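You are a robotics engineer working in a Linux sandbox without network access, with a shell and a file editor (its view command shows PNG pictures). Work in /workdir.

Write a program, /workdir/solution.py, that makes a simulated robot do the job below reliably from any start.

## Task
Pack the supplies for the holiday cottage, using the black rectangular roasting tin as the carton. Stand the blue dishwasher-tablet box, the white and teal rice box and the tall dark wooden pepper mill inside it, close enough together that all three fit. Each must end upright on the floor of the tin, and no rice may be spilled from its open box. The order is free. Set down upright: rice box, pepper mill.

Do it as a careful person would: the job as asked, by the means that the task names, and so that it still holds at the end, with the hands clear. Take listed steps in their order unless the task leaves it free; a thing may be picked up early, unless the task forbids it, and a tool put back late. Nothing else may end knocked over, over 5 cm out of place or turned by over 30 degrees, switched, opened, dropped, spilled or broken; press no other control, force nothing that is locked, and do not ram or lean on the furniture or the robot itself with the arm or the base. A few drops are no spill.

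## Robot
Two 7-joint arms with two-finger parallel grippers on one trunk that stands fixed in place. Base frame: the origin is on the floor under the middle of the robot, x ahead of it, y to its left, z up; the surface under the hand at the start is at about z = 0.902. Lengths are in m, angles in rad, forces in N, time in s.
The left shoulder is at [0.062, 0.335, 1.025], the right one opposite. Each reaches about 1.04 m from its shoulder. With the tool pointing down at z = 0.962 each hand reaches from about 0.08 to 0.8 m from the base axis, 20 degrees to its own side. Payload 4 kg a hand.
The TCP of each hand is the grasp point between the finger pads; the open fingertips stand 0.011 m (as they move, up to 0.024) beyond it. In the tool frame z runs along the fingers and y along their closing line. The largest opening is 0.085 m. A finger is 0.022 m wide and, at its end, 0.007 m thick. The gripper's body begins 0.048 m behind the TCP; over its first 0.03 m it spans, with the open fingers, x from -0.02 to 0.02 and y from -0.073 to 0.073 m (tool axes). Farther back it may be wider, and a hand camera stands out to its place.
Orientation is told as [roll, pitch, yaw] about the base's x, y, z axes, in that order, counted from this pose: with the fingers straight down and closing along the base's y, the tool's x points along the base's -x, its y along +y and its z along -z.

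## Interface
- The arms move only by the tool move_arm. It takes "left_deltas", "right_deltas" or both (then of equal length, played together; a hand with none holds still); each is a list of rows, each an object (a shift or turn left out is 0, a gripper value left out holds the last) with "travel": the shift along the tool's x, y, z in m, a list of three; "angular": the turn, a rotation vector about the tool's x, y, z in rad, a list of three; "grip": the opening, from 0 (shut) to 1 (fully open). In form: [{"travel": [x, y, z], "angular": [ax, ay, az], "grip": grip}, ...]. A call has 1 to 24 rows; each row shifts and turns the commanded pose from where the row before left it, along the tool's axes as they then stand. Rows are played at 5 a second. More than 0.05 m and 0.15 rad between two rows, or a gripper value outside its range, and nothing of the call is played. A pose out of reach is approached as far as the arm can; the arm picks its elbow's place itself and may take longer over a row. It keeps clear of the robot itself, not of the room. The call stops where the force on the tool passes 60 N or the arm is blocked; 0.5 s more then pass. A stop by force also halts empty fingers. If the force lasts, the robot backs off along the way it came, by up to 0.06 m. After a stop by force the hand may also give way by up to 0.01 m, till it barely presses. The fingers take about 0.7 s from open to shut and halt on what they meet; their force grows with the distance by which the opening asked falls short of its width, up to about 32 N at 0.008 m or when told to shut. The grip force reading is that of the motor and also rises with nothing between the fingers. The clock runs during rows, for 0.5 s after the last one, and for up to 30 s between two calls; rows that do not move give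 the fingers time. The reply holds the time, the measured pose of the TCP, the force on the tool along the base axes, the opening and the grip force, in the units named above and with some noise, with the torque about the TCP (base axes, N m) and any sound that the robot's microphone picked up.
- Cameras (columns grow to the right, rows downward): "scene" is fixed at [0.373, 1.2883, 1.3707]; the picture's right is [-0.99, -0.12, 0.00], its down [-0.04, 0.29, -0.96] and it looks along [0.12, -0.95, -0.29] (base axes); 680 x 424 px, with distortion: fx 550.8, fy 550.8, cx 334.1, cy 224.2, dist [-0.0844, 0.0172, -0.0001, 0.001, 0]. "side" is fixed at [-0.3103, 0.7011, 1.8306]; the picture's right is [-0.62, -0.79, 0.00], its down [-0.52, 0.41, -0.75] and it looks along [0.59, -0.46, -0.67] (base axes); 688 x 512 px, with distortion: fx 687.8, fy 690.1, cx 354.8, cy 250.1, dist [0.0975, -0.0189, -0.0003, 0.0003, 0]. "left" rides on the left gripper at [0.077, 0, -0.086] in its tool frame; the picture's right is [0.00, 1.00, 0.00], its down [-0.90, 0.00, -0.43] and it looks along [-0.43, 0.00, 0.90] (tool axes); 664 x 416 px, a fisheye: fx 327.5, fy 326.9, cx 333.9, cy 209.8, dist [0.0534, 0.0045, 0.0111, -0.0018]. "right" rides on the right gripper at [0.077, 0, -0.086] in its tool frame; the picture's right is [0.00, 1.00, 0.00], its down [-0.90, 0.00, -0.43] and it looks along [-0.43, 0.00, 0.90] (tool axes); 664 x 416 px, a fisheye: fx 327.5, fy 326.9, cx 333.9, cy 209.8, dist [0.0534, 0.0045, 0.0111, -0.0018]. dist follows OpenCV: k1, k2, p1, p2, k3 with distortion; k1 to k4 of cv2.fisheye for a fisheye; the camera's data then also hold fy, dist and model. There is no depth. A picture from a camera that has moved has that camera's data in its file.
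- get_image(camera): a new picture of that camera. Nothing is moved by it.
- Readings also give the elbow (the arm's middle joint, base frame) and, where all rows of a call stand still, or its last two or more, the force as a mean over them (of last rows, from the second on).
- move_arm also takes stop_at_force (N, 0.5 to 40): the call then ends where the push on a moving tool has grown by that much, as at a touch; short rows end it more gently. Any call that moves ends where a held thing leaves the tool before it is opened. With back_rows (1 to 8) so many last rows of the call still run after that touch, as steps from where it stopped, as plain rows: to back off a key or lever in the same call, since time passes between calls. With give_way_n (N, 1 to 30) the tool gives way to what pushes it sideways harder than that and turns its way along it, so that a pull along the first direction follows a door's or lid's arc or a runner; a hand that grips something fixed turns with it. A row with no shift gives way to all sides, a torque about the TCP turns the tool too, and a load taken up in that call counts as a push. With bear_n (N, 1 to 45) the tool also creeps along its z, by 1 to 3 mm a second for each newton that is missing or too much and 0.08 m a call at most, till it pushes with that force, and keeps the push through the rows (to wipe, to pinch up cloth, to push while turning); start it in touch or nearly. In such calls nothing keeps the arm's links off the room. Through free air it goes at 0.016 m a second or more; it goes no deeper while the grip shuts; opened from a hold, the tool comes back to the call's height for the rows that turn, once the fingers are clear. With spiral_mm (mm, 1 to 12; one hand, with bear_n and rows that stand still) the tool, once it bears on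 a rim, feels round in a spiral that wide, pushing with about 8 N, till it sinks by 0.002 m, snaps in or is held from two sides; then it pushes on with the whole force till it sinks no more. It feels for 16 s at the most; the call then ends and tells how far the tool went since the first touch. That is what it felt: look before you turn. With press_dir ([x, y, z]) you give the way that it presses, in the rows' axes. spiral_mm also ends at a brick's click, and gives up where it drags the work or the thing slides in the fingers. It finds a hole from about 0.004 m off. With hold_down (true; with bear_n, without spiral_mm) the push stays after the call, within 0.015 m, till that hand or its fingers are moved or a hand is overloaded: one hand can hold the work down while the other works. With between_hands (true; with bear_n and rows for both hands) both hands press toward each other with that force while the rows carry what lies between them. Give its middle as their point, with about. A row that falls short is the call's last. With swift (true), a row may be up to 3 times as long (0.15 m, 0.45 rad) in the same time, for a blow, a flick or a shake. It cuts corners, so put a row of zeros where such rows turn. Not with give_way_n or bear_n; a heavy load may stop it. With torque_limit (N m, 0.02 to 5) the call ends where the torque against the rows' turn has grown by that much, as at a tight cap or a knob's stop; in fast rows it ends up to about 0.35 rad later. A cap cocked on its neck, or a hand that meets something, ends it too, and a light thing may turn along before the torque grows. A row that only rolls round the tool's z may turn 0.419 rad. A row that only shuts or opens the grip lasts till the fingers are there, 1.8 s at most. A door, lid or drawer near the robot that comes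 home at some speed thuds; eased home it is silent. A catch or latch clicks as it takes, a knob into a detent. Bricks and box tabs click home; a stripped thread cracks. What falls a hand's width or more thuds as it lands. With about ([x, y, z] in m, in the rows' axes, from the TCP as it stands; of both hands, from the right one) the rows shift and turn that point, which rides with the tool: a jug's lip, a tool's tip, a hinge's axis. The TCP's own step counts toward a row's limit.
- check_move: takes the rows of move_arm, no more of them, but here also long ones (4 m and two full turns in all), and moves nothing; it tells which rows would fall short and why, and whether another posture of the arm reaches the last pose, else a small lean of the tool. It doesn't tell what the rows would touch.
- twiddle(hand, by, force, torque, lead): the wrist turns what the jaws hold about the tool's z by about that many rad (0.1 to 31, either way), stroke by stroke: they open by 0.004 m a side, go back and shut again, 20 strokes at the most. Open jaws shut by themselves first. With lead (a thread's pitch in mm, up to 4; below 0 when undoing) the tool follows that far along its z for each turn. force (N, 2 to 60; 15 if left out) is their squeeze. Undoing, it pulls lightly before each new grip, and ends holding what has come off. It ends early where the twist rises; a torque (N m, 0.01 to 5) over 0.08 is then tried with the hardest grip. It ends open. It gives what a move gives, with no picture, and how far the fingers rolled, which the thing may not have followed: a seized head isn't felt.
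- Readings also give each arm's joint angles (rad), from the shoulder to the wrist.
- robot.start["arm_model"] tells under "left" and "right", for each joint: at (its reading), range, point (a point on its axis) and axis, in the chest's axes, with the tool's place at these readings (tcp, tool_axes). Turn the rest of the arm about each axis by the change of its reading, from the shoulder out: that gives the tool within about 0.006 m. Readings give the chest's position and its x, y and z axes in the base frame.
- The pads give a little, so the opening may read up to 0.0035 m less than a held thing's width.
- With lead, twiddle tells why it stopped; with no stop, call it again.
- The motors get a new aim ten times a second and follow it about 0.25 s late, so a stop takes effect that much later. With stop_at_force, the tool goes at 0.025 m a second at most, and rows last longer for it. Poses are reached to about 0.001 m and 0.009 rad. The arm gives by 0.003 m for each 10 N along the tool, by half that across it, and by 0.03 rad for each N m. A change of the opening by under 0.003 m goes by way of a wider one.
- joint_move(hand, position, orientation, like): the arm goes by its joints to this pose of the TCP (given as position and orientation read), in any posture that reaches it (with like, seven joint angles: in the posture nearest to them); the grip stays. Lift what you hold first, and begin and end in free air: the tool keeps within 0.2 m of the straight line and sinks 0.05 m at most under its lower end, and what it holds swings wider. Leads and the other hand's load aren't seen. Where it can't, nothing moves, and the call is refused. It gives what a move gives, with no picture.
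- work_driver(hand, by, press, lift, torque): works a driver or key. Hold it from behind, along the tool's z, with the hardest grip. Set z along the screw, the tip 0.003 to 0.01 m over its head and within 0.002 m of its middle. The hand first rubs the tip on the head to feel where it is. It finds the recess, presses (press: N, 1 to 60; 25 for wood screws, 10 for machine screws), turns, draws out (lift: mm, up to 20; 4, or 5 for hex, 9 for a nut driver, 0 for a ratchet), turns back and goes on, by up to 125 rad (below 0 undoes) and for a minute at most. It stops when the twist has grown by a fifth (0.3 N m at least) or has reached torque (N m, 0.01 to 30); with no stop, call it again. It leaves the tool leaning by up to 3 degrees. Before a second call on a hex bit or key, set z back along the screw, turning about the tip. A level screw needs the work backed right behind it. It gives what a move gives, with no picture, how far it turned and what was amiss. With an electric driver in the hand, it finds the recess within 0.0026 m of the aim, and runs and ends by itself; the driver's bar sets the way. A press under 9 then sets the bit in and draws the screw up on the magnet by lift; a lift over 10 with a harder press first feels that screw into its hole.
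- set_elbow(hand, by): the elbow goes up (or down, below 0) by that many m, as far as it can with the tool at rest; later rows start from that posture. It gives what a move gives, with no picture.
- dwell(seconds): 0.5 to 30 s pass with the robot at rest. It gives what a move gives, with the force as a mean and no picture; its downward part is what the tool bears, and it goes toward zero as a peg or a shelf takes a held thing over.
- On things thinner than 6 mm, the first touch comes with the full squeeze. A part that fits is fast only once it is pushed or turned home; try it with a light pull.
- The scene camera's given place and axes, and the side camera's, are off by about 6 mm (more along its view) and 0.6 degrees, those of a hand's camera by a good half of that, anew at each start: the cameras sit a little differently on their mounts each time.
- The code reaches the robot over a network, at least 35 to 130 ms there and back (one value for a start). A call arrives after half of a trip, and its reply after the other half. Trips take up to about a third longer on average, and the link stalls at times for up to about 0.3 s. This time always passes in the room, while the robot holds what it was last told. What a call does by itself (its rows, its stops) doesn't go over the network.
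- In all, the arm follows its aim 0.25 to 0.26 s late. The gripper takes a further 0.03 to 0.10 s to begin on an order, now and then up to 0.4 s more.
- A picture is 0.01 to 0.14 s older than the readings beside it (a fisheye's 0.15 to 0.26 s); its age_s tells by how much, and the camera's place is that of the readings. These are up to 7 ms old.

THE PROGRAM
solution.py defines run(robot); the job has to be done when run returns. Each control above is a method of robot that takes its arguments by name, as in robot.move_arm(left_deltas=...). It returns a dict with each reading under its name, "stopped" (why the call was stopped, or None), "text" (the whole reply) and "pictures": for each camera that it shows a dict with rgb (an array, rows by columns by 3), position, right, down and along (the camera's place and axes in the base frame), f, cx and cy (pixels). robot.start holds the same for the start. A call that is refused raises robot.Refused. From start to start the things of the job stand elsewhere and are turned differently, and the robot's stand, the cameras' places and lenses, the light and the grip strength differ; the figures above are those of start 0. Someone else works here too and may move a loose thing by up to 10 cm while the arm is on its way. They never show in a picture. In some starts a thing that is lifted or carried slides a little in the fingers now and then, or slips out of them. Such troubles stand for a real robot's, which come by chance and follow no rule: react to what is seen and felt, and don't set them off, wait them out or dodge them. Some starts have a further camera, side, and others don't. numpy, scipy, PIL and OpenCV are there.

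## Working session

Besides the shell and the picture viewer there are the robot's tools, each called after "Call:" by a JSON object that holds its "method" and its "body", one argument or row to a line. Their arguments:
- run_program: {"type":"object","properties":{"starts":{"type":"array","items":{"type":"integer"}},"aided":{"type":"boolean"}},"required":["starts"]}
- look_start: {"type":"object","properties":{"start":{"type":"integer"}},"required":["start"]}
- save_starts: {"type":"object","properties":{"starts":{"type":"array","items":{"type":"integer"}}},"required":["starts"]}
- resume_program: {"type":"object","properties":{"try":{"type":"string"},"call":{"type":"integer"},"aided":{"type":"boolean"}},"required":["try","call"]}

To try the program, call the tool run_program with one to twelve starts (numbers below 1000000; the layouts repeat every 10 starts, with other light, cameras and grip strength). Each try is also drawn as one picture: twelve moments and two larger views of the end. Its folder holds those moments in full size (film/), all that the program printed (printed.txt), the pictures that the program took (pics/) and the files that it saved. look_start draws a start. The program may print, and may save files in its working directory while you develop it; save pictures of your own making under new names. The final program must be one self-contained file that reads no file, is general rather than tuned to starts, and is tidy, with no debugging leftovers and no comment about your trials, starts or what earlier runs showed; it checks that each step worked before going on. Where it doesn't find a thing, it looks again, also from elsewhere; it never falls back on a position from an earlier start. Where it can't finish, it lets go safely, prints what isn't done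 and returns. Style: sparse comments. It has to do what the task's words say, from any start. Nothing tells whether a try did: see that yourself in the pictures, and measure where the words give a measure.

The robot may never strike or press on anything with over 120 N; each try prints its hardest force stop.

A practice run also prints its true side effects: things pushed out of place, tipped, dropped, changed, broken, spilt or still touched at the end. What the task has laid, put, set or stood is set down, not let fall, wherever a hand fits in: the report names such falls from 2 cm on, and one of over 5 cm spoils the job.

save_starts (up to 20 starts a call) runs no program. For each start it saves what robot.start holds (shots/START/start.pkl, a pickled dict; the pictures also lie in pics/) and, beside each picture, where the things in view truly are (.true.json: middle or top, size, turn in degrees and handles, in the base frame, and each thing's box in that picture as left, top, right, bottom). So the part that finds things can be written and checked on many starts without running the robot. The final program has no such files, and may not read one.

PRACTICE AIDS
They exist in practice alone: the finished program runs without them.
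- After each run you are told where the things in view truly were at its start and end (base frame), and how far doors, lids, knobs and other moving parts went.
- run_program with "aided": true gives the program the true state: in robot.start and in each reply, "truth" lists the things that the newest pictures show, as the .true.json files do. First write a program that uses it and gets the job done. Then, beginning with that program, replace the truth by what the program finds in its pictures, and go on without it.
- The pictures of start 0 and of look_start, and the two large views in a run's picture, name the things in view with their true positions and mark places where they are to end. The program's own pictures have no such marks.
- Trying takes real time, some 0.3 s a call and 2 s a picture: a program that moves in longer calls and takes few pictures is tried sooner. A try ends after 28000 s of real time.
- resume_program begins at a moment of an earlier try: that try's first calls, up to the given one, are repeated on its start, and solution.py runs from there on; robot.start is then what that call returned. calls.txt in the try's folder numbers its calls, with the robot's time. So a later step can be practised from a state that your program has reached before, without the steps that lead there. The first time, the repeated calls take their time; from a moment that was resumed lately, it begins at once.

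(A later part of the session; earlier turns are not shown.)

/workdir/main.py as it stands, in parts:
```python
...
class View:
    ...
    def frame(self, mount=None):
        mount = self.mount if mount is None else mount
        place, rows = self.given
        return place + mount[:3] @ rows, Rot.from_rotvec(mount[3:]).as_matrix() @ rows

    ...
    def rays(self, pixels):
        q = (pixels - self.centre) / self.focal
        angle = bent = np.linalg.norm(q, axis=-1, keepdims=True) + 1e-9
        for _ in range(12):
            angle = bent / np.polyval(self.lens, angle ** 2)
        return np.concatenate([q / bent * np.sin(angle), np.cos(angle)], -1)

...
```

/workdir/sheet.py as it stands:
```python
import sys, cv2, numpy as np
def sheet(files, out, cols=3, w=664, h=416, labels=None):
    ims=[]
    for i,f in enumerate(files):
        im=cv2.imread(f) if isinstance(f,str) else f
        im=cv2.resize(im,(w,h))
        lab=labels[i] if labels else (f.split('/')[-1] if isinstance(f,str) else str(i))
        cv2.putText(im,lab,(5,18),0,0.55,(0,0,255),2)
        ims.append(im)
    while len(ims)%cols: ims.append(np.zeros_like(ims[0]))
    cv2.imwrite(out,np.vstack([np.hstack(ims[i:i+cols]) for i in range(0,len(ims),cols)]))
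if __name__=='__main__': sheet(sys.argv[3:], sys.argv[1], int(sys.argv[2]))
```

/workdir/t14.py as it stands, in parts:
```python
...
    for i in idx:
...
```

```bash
        self.release()

    def to_ledge(self, box):
        if self.pick(box, *self.box_grasp(self.right, box)[1:]):
            clear, front, end = self.route(box)[1]
            if self.carry_low([at_height(self.spots[box], end[2])], [clear, front], [end]):
                self.lower(end)
                self.release()

    def to_tin(self, thing):
        inside = self.in_tin(thing)
        if not self.pick(thing, *(self.mill_grasp() if thing is MILL else self.box_grasp(self.left, thing)[1:])):
            return
        start = self.spots[thing]
        if not self.carry_low([start]):
            return
        if inside:
            if self.carry_low([self.slot(thing)]):
                self.let_go()
            return
        if thing is not MILL:
            start = self.on_ledge(thing, min(self.spots[TIN][1] - 0.23, 0.15), -np.pi / 2)
            if not self.carry_low([start]):
                return
        if not self.enter(thing, start) and self.held:
            self.carry(at_height(start, self.spots[thing][2]))
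            if self.held:
                self.let_go()

    def enter(self, thing, start):
        """Brings the thing over the rim from its own side, and down into its slot. False if that fails."""
        over = self.spots[TIN][2] + 0.025 + thing.height
        high = start[2] + 0.15 if thing is MILL else over
        if not self.carry(at_height(start, high)):
            return False
        for _ in range(3):
            # The tin is looked at last from where the held thing hides least of it.
            way = spot_of(0.07, 0, 0, 0.9) if thing is MILL else spot_of(y=-0.15 * (thing is TABLETS))
            slot, tin = self.slot(thing), self.spots[TIN]
            view = self.carry(at_height(slot + np.r_[turn_of(tin) @ way[:3], way[3:]], high))
            if not view:
                return False
            self.update(TIN, [view], 0.12)
            if apart(tin, self.spots[TIN]) > 0.008:
                continue
            slot = self.slot(thing)
            if not self.carry(at_height(slot, high)):
                return False
            if self.lower(slot) < 0.008:
                self.release()
                return True
            if not self.carry(at_height(slot, high)):
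                return False
        return False

    def pack(self, thing):
        for _ in range(10):
            far = thing is not MILL and self.spots[thing][1] < self.ledge[1] - 0.1
            self.use(self.right if far else self.left)
            if far:
                self.locate(thing, *[t for t in [self.partner(thing)] if self.spots[t][1] < 0.1])
            else:
                self.locate(TIN, *self.contents())
                if self.packed(thing):
                    return
                if not self.in_tin(thing):
                    self.locate(thing)
            if far == (thing is not MILL and self.spots[thing][1] < self.ledge[1] - 0.1):
                (self.to_ledge if far else self.to_tin)(thing)
                if not self.in_tin(thing):
                    self.locate(thing)
        raise Stuck(f'could not get the {thing.name} into its place')

    def run(self):
        self.left.unfold()
        self.right.unfold()
        self.survey(self.left, [TIN, MILL], spot_of(0.62, 0.42, 0.902), [
            [(0.45, 0.36, 0, 0.44), (0.5, 0.5, -1, 0.44), (0.5, 0.32, 0.8, 0.5), (0.6, 0.44, 0, 0.9),
             (0.56, 0.33, 0.3, 0.8)],
            [(0.36, 0.5, 0.3, 0.5), (0.6, 0.58, -0.4, 0.8), (0.52, 0.2, 0.5, 0.7)]])
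        self.survey(self.right, [RICE, TABLETS], spot_of(0.58, -0.25, self.spots[TIN][2] - TIN.height), [
            [(0.45, -0.22, 0, 0.44), (0.57, -0.33, 0, 0.44), (0.56, -0.2, -1, 0.5), (0.45, -0.33, 0.9, 0.5),
             (0.38, -0.3, 0, 0.9), (0.36, -0.08, 0.3, 0.5)],
            [(0.5, -0.1, -0.5, 0.7), (0.42, -0.4, 0.3, 0.6), (0.6, -0.26, 0.2, 0.7)]])
        # The rice goes in first unless the tablet box is much easier to get at.
        first = min((RICE, TABLETS), key=lambda box: self.box_grasp(self.right, box)[0] + self.route(box)[0]
                    + 0.3 * (box is TABLETS))
        order = [first, self.partner(first), MILL]
        for thing in order:
            self.pack(thing)
        for thing in order:
            if not self.packed(thing):
                self.pack(thing)


def run(robot):
    job = Job(robot)
    try:
        job.run()
    except (Stuck, robot.Refused) as trouble:
        print(f'Stopped: {trouble}.')
        if job.held:
            job.let_go()
    job.arm.travel(job.arm.rest)
    found = len(job.spots) > len(SLOTS)
    undone = [thing.name for thing in SLOTS if not (found and job.packed(thing))]
    print(f"Not packed: {', '.join(undone)}." if undone else 'All three stand in the tin.')
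E
cat > devtail.py <<'E'


import contextlib, pickle, functools, time, traceback
_NAMES={'dishwasher tablet box':TABLETS,'fragrant rice box':RICE,'pepper mill':MILL,'roasting tin':TIN}
_T={}; _LOG=[]; _depth=[0]; _t=[0]
def _f(x):
    if isinstance(x,np.ndarray): return '['+' '.join(f'{v:.3f}' for v in x.ravel()[:6])+']'
    if isinstance(x,(float,np.floating)): return f'{x:.3f}'
    if isinstance(x,(list,tuple)): return '('+', '.join(map(_f,x))+')'
    if isinstance(x,Solid): return x.name
    if isinstance(x,View): return 'view'
    if isinstance(x,Arm): return x.side
    return str(x)
def _err(thing,s):
    if thing not in _T or s is None: return ''
    t=_T[thing]; a=np.radians(t['yaw']) if thing is not MILL else 0; d=s[:2]-t['centre'][:2]
    return f" ERR u{d@unit(a)*1e3:.1f} v{d@unit(a+np.pi/2)*1e3:.1f} z{(s[2]-thing.height-t['centre'][2]+t['size'][2]/2)*1e3:.1f} a{np.degrees(wrap(s[3]-a,0,np.pi)) if thing is not MILL else 0:.1f} tilt{t['tilt']}"
def _p(*a): print(f'{_t[0]:6.1f}'+'  '*_depth[0],*a)
class _Robot:
    def __init__(s,r): s.r=r; s.start=r.start; s.Refused=r.Refused; s.note(r.start)
    def note(s,r):
        _t[0]=r.get('t',0)
        for t in r.get('truth',[]):
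            k=_NAMES.get(t['name'])
            if k and 'centre' in t:
                if k in _T and np.linalg.norm(np.subtract(t['centre'],_T[k]['centre']))>0.004: _p('TRUTH',k.name,t['centre'],t['yaw'],t['tilt'])
                _T[k]=t
        if r.get('stopped') or 'ound' in r.get('text','') or 'heard' in r.get('text',''): _p('STOP',(r.get('stopped') or '')[:140],[l[:140] for l in r['text'].split('\n') if 'ound' in l or 'heard' in l][:2])
        s.last=r
        return r
    def __getattr__(s,n): return lambda **k: s.note(getattr(s.r,n)(**k))
def _trace(owner,name,post=None):
    f=getattr(owner,name) if owner else globals()[name]
    @functools.wraps(f)
    def g(*a,**k):
        args=a[1:] if owner else a
        if post is None: _p(name,_f(args),k or '')
        _depth[0]+=1
        try: r=f(*a,**k)
        finally: _depth[0]-=1
        if post: _p(name,post(a,k,r))
        elif r is not None: _p('->',name,_f(r))
        return r
    setattr(owner,name,g) if owner else globals().__setitem__(name,g)
def _look(a,k,r):
    arm=a[0]; _LOG.append(dict(side=arm.side,pic=dict(arm.robot.last['pictures'][arm.side]),spot=arm.spot.copy(),opening=arm.opening,mount=arm.mount,truth={t.name:v for t,v in _T.items()},spots={t.name:v.copy() for t,v in _JOB.spots.items()},held=_JOB.held and _JOB.held.name,t=_t[0]))
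    return f'#{len(_LOG)-1}'
_trace(Arm,'look',_look)
_trace(Arm,'go',lambda a,k,r:f"{a[0].side} {_f(a[-1])} {k.get('touch') or ''} off {_f((a[0].spot-a[0].unwound(a[-1]))*1000).replace('.000','')[:60] if abs(a[0].spot-a[0].unwound(a[-1]))[:3].max()>0.002 or abs(a[0].spot-a[0].unwound(a[-1]))[3:].max()>0.02 else ''} m{a[0].margin(a[-1]):.1f} F{a[0].robot.last[a[0].side+'_ft_force']} o{a[0].opening} g{a[0].squeeze}")
_trace(Arm,'grip',lambda a,k,r:f"{a[1]:.4f} -> o{a[0].opening} g{a[0].squeeze} F{a[0].robot.last[a[0].side+'_ft_force']}")
_trace(None,'fit',lambda a,k,r:f"{a[1].name} {r[0]:.2f} {_f(r[1])}{_err(a[1],r[1])}")
_trace(None,'calibrate',lambda a,k,r:f"{r} {_f(a[0][0].mount*1000)}")
_trace(None,'find_ledge',lambda a,k,r:_f(r))
for _n in ('pack','pick','to_tin','to_ledge','locate','lower','release','let_go','enter','update','packed'): _trace(Job,_n)
_trace(Job,'box_grasp',lambda a,k,r:f"{a[2].name} {_f(r)}")
_trace(Job,'route',lambda a,k,r:f"{a[1].name} {_f(r)}")
_trace(Job,'carry',lambda a,k,r:f"{'GONE' if r is None else ''} slide {_f((a[0].grasp-a[0].first_grasp)*1000)}")
_init=Job.__init__
def _init2(s,r):
    global _JOB; _JOB=s; _init(s,r)
Job.__init__=_init2
_run=run
def run(robot):
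    with open('dev.txt','w') as f, contextlib.redirect_stdout(f):
        try: _run(_Robot(robot))
        except Exception: traceback.print_exc(file=f)
        finally: pickle.dump(_LOG,open('log.pkl','wb'))
    L=open('dev.txt').read().split('\n'); print(*[l for l in L if l.startswith('Stopped')],L[-2][:200],'looks',len(_LOG),'t',_t[0],'picks',sum(' pick (' in l for l in L))
E
cat > t14.py <<'E'
import main as M, numpy as np, pickle, time
from main import *
np.set_printoptions(precision=3,suppress=True,linewidth=200)
class R: start=pickle.load(open('shots/0/start.pkl','rb'))
def oldviews(run,idx):
    L=pickle.load(open(f'runs/{run}/log.pkl','rb')); Mo=pickle.load(open(f'runs/{run}/mount.pkl','rb')); out=[]
    for i in idx:
        l=L[i]; h=l['q']*[1,1,1,1,-1,1]
        out.append(View(l['pic'],Mo[l['side']],h).without([placed(h,PALM)]+[placed(h,p) for p in finger_parts(l['opening'])]))
    return out,L
if __name__=='__main__':
  for run in ['004_start0']+[f'005_start{i}' for i in range(1,10)]:
    V,L=oldviews(run,range(5)); t0=time.time(); led=find_ledge(V,0.911); t1=time.time()
    j=Job(R); j.ledge=led
    for k,T in dict(rice=RICE,tablet=TABLETS,tin=TIN,mill=MILL).items():
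        t=L[8]['truth'][k]; j.spots[T]=spot_of(*t['centre'][:2],0.904+T.height,np.radians(t['yaw']))
    print(run,'ledge',led[[0,3]],'dx',round(j.spots[MILL][0]-0.772,3),round(t1-t0,1))
    for b in (RICE,TABLETS):
        t0=time.time(); g=j.box_grasp(j.right,b); t1=time.time(); r=j.route(b)
        print('   ',b.name,g[1][[0,1,3]],'cost %.2f'%g[0],g[2][[0,2,4]],round(g[3],3),'route %.2f'%r[0],r[1][0][:2],r[1][1][[1,3]],round(t1-t0,1),round(time.time()-t1,1))
E
timeout 500 python -u t14.py
```

```text
004_start0 ledge [0.338 0.   ] dx 0.0 0.7
    rice box [ 0.478 -0.226  0.209] cost 0.00 [ 0.    -0.032 -0.2  ] 0.062 route 0.02 [ 0.449 -0.234] [-0.234  1.571] 0.0 0.5
    tablet box [ 0.613 -0.297  4.904] cost 0.09 [ 0.    -0.032 -0.2  ] 0.085 route 1.53 [ 0.487 -0.331] [-0.331  1.571] 0.0 0.5
005_start1 ledge [0.438 0.   ] dx 0.1 0.5
    rice box [ 0.58  -0.302  6.074] cost 0.00 [ 0.    -0.032 -0.2  ] 0.062 route 0.02 [ 0.551 -0.31 ] [-0.31   1.571] 0.0 0.3
    tablet box [ 0.69  -0.259 -1.571] cost 0.11 [ 0.    -0.032 -0.2  ] 0.085 route 0.26 [ 0.724 -0.133] [-0.133 -1.571] 0.0 0.3
005_start2 ledge [0.39 0.  ] dx 0.05 0.6
    rice box [ 0.501 -0.344 -1.414] cost 0.23 [-0.018 -0.032 -0.2  ] 0.062 route 0.02 [ 0.472 -0.352] [-0.352 -1.571] 0.0 0.3
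    tablet box [ 0.642 -0.328  0.663] cost 0.02 [ 0.    -0.032 -0.2  ] 0.085 route 0.38 [ 0.676 -0.202] [-0.082 -1.571] 0.0 0.4
005_start3 ledge [0.39 0.  ] dx 0.05 0.4
    rice box [ 0.49  -0.327  1.571] cost 0.38 [-0.035 -0.032 -0.2  ] 0.062 route 0.02 [ 0.461 -0.335] [-0.335 -1.571] 0.1 0.3
    tablet box [ 0.601 -0.28   1.187] cost 0.05 [ 0.    -0.032 -0.2  ] 0.085 route 0.26 [ 0.635 -0.154] [-0.154 -1.571] 0.0 0.3
005_start4 ledge [0.34 0.  ] dx 0.0 0.4
    rice box [ 0.44  -0.277  1.571] cost 0.09 [ 0.    -0.032 -0.2  ] 0.062 route 0.02 [ 0.411 -0.285] [-0.285 -1.571] 0.0 0.3
    tablet box [ 0.559 -0.276  1.326] cost 0.06 [ 0.    -0.032 -0.2  ] 0.085 route 0.38 [ 0.593 -0.15 ] [-0.03   1.571] 0.0 0.3
005_start5 ledge [0.338 0.   ] dx 0.0 0.6
    rice box [ 0.506 -0.355  0.017] cost 0.00 [ 0.    -0.032 -0.2  ] 0.062 route 0.02 [ 0.477 -0.363] [-0.363  1.571] 0.0 0.5
    tablet box [ 0.56  -0.233 -0.227] cost 0.01 [ 0.    -0.032 -0.2  ] 0.085 route 0.04 [ 0.534 -0.218] [-0.218 -1.571] 0.0 0.5
005_start6 ledge [0.338 0.   ] dx 0.0 0.6
    rice box [ 0.44  -0.277  1.571] cost 0.87 [ 0.    -0.012 -0.08 ] 0.062 route 0.02 [ 0.411 -0.285] [-0.285 -1.571] 0.5 0.5
    tablet box [ 0.529 -0.242  1.431] cost 0.27 [ 0.    -0.025 -0.08 ] 0.085 route 0.35 [ 0.563 -0.116] [-0.02  -1.571] 0.0 0.3
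005_start7 ledge [0.39 0.  ] dx 0.05 0.6
    rice box [ 0.49  -0.277  1.571] cost 0.09 [ 0.    -0.032 -0.2  ] 0.062 route 0.02 [ 0.461 -0.285] [-0.285 -1.571] 0.0 0.5
    tablet box [ 0.647 -0.3    0.   ] cost 0.00 [ 0.    -0.032 -0.2  ] 0.085 route 0.36 [ 0.668 -0.223] [-0.02  -1.571] 0.0 0.5
005_start8 ledge [0.39 0.  ] dx 0.05 0.7
    rice box [ 0.49  -0.327  1.571] cost 0.10 [ 0.    -0.032 -0.2  ] 0.062 route 0.02 [ 0.461 -0.335] [-0.335 -1.571] 0.0 0.4
    tablet box [ 0.609 -0.252 -0.227] cost 0.01 [ 0.    -0.032 -0.2  ] 0.085 route 0.22 [ 0.617 -0.223] [-0.103 -1.571] 0.0 0.5
005_start9 ledge [0.438 0.   ] dx 0.1 0.6
    rice box [ 0.54  -0.327  1.571] cost 0.10 [ 0.    -0.032 -0.2  ] 0.062 route 0.02 [ 0.511 -0.335] [-0.335 -1.571] 0.0 0.5
    tablet box [ 0.699 -0.339  5.812] cost 0.01 [ 0.    -0.032 -0.2  ] 0.085 route 0.38 [ 0.733 -0.213] [-0.093  1.571] 0.0 0.5
```

```bash
cd /workdir && cat > t15.py <<'E'
from t14 import *
from sheet import sheet
V,L=oldviews('004_start0',range(9))
ims=[L[i]['pic']['rgb'][:,:,::-1].copy() for i in (1,2,5,7)]
sheet(ims,'v/a.png',2,996,624,labels=['1','2','5','7'])
E
python t15.py
```

```text
(no output)
```

View /workdir/v/a.png

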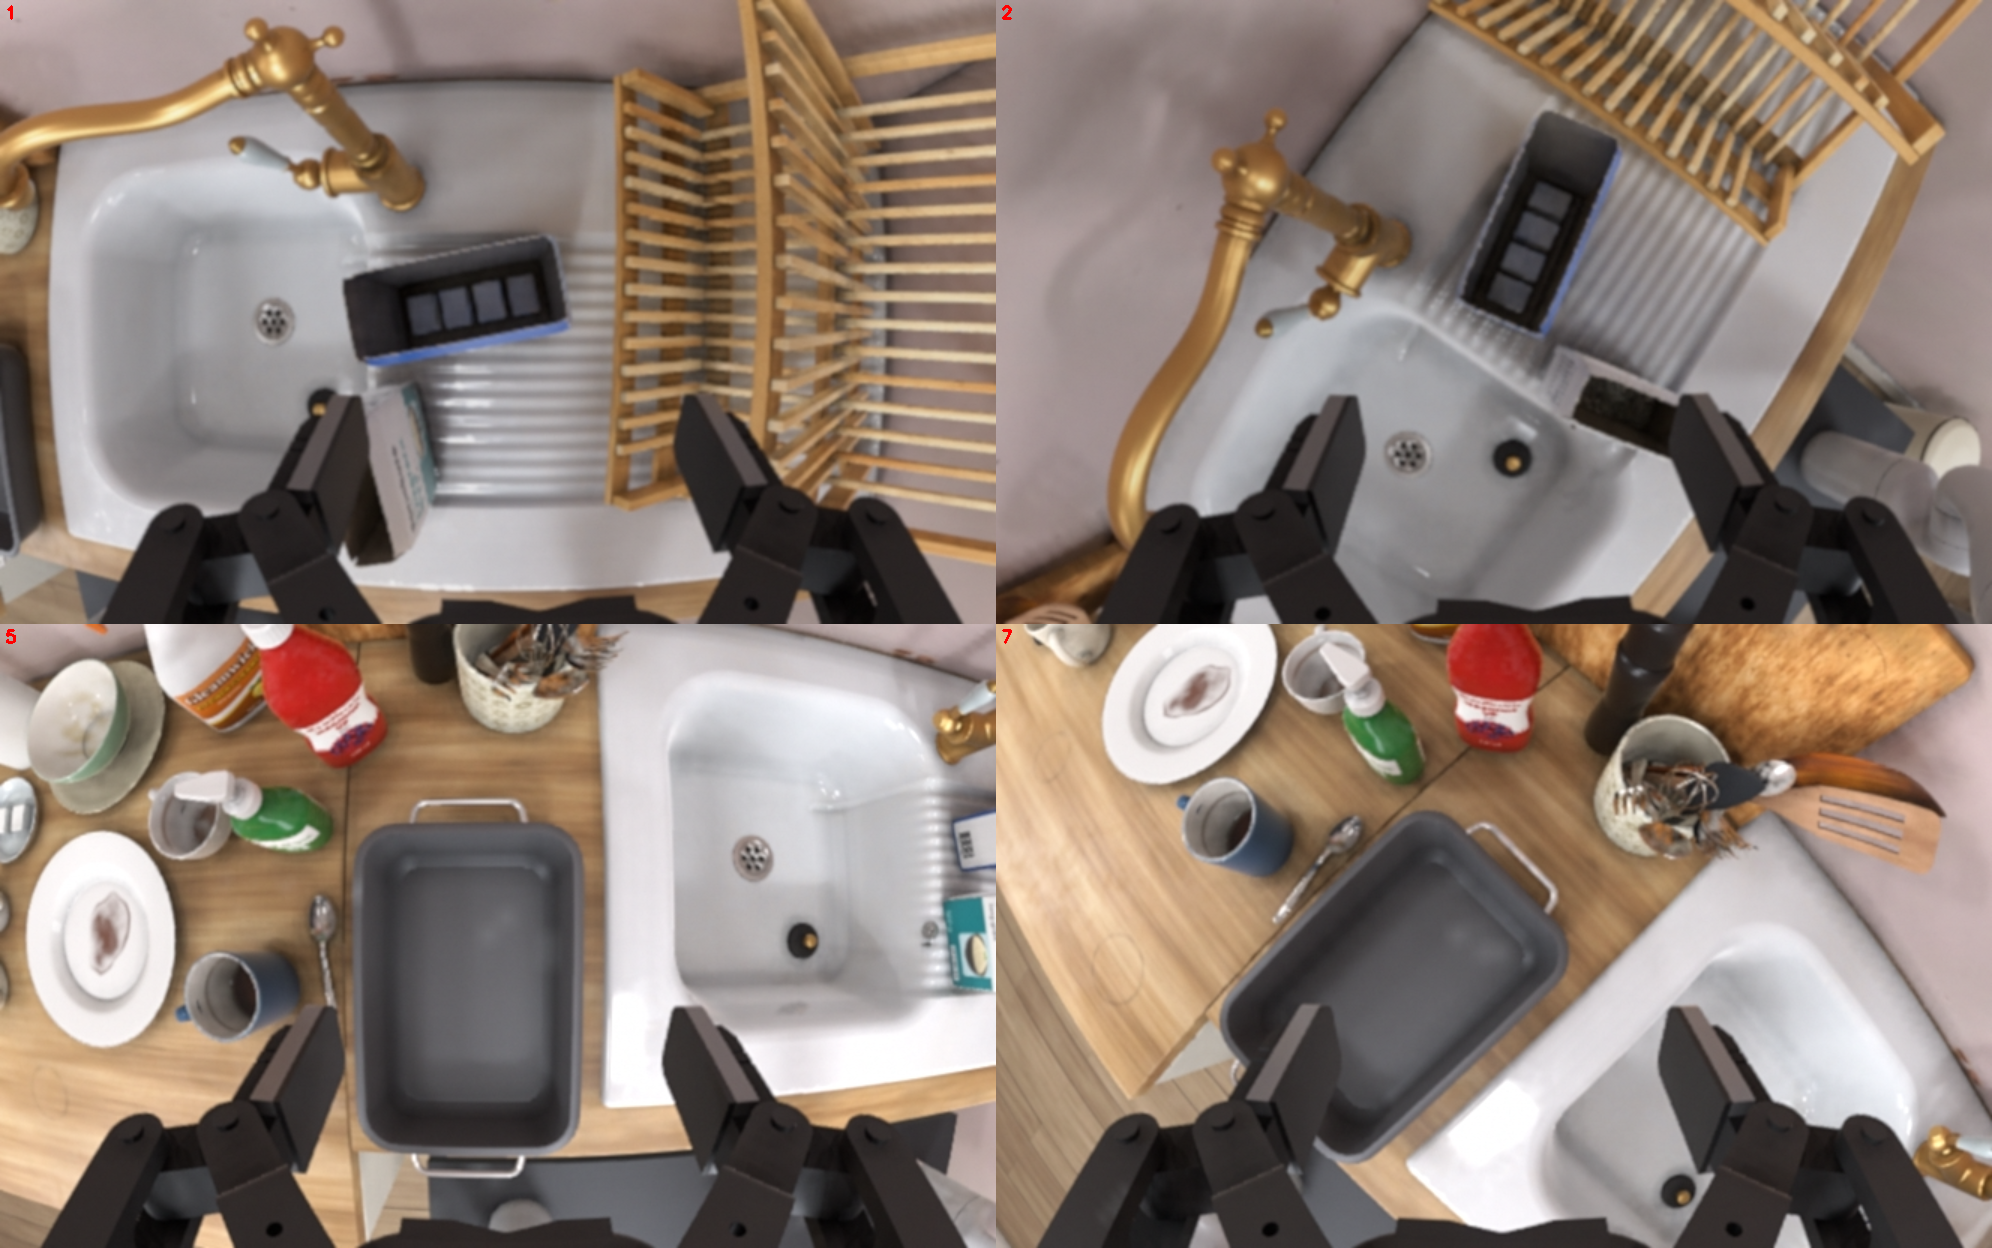

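View /workdir/start0/pics/000_side.png

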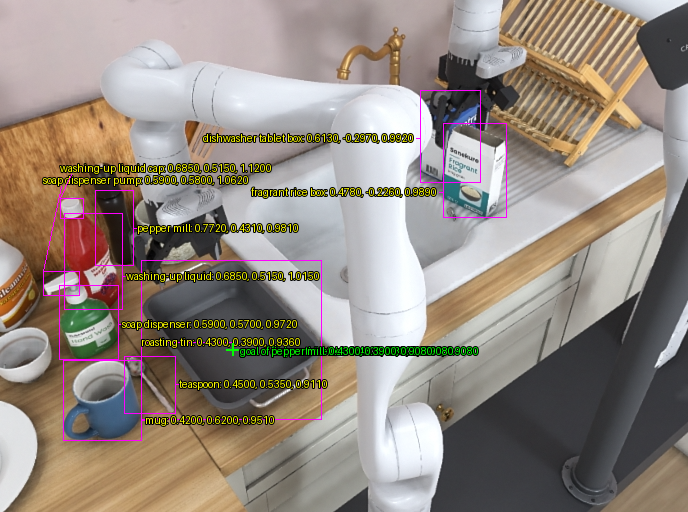

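```bash
cd /workdir && cat > t16.py <<'E'
from t14 import *
V,L=oldviews('004_start0',range(9))
def tri(*obs):
    A=np.zeros((3,3));b=np.zeros(3)
    for i,p in obs:
        o,R=V[i].frame(); d=V[i].rays(np.array(p)/1.5)@R; P=np.eye(3)-np.outer(d,d); A+=P;b+=P@o
    return np.linalg.solve(A,b)
print('ball',tri((1,(278,55)),(2,(259,175))))
print('finial',tri((1,(255,30)),(2,(226,160))))
print('spout bend',tri((1,(100,115)),(2,(195,345))))
print('spout apex',tri((1,(8,160)),(2,(134,480))))
print('lever tip',tri((1,(238,146)),(2,(269,327))))
print('rack low front corner',tri((1,(612,503)),(2,(768,243))))
print('rack upper front corner',tri((1,(765,510)),(2,(918,160))))
E
python t16.py
```

```text
ball [ 0.728 -0.217  1.181]
finial [ 0.73  -0.215  1.204]
spout bend [ 0.685 -0.155  1.228]
spout apex [ 0.676 -0.097  1.232]
lever tip [ 0.728 -0.128  1.063]
rack low front corner [ 0.431 -0.425  0.964]
rack upper front corner [ 0.479 -0.445  1.171]
```

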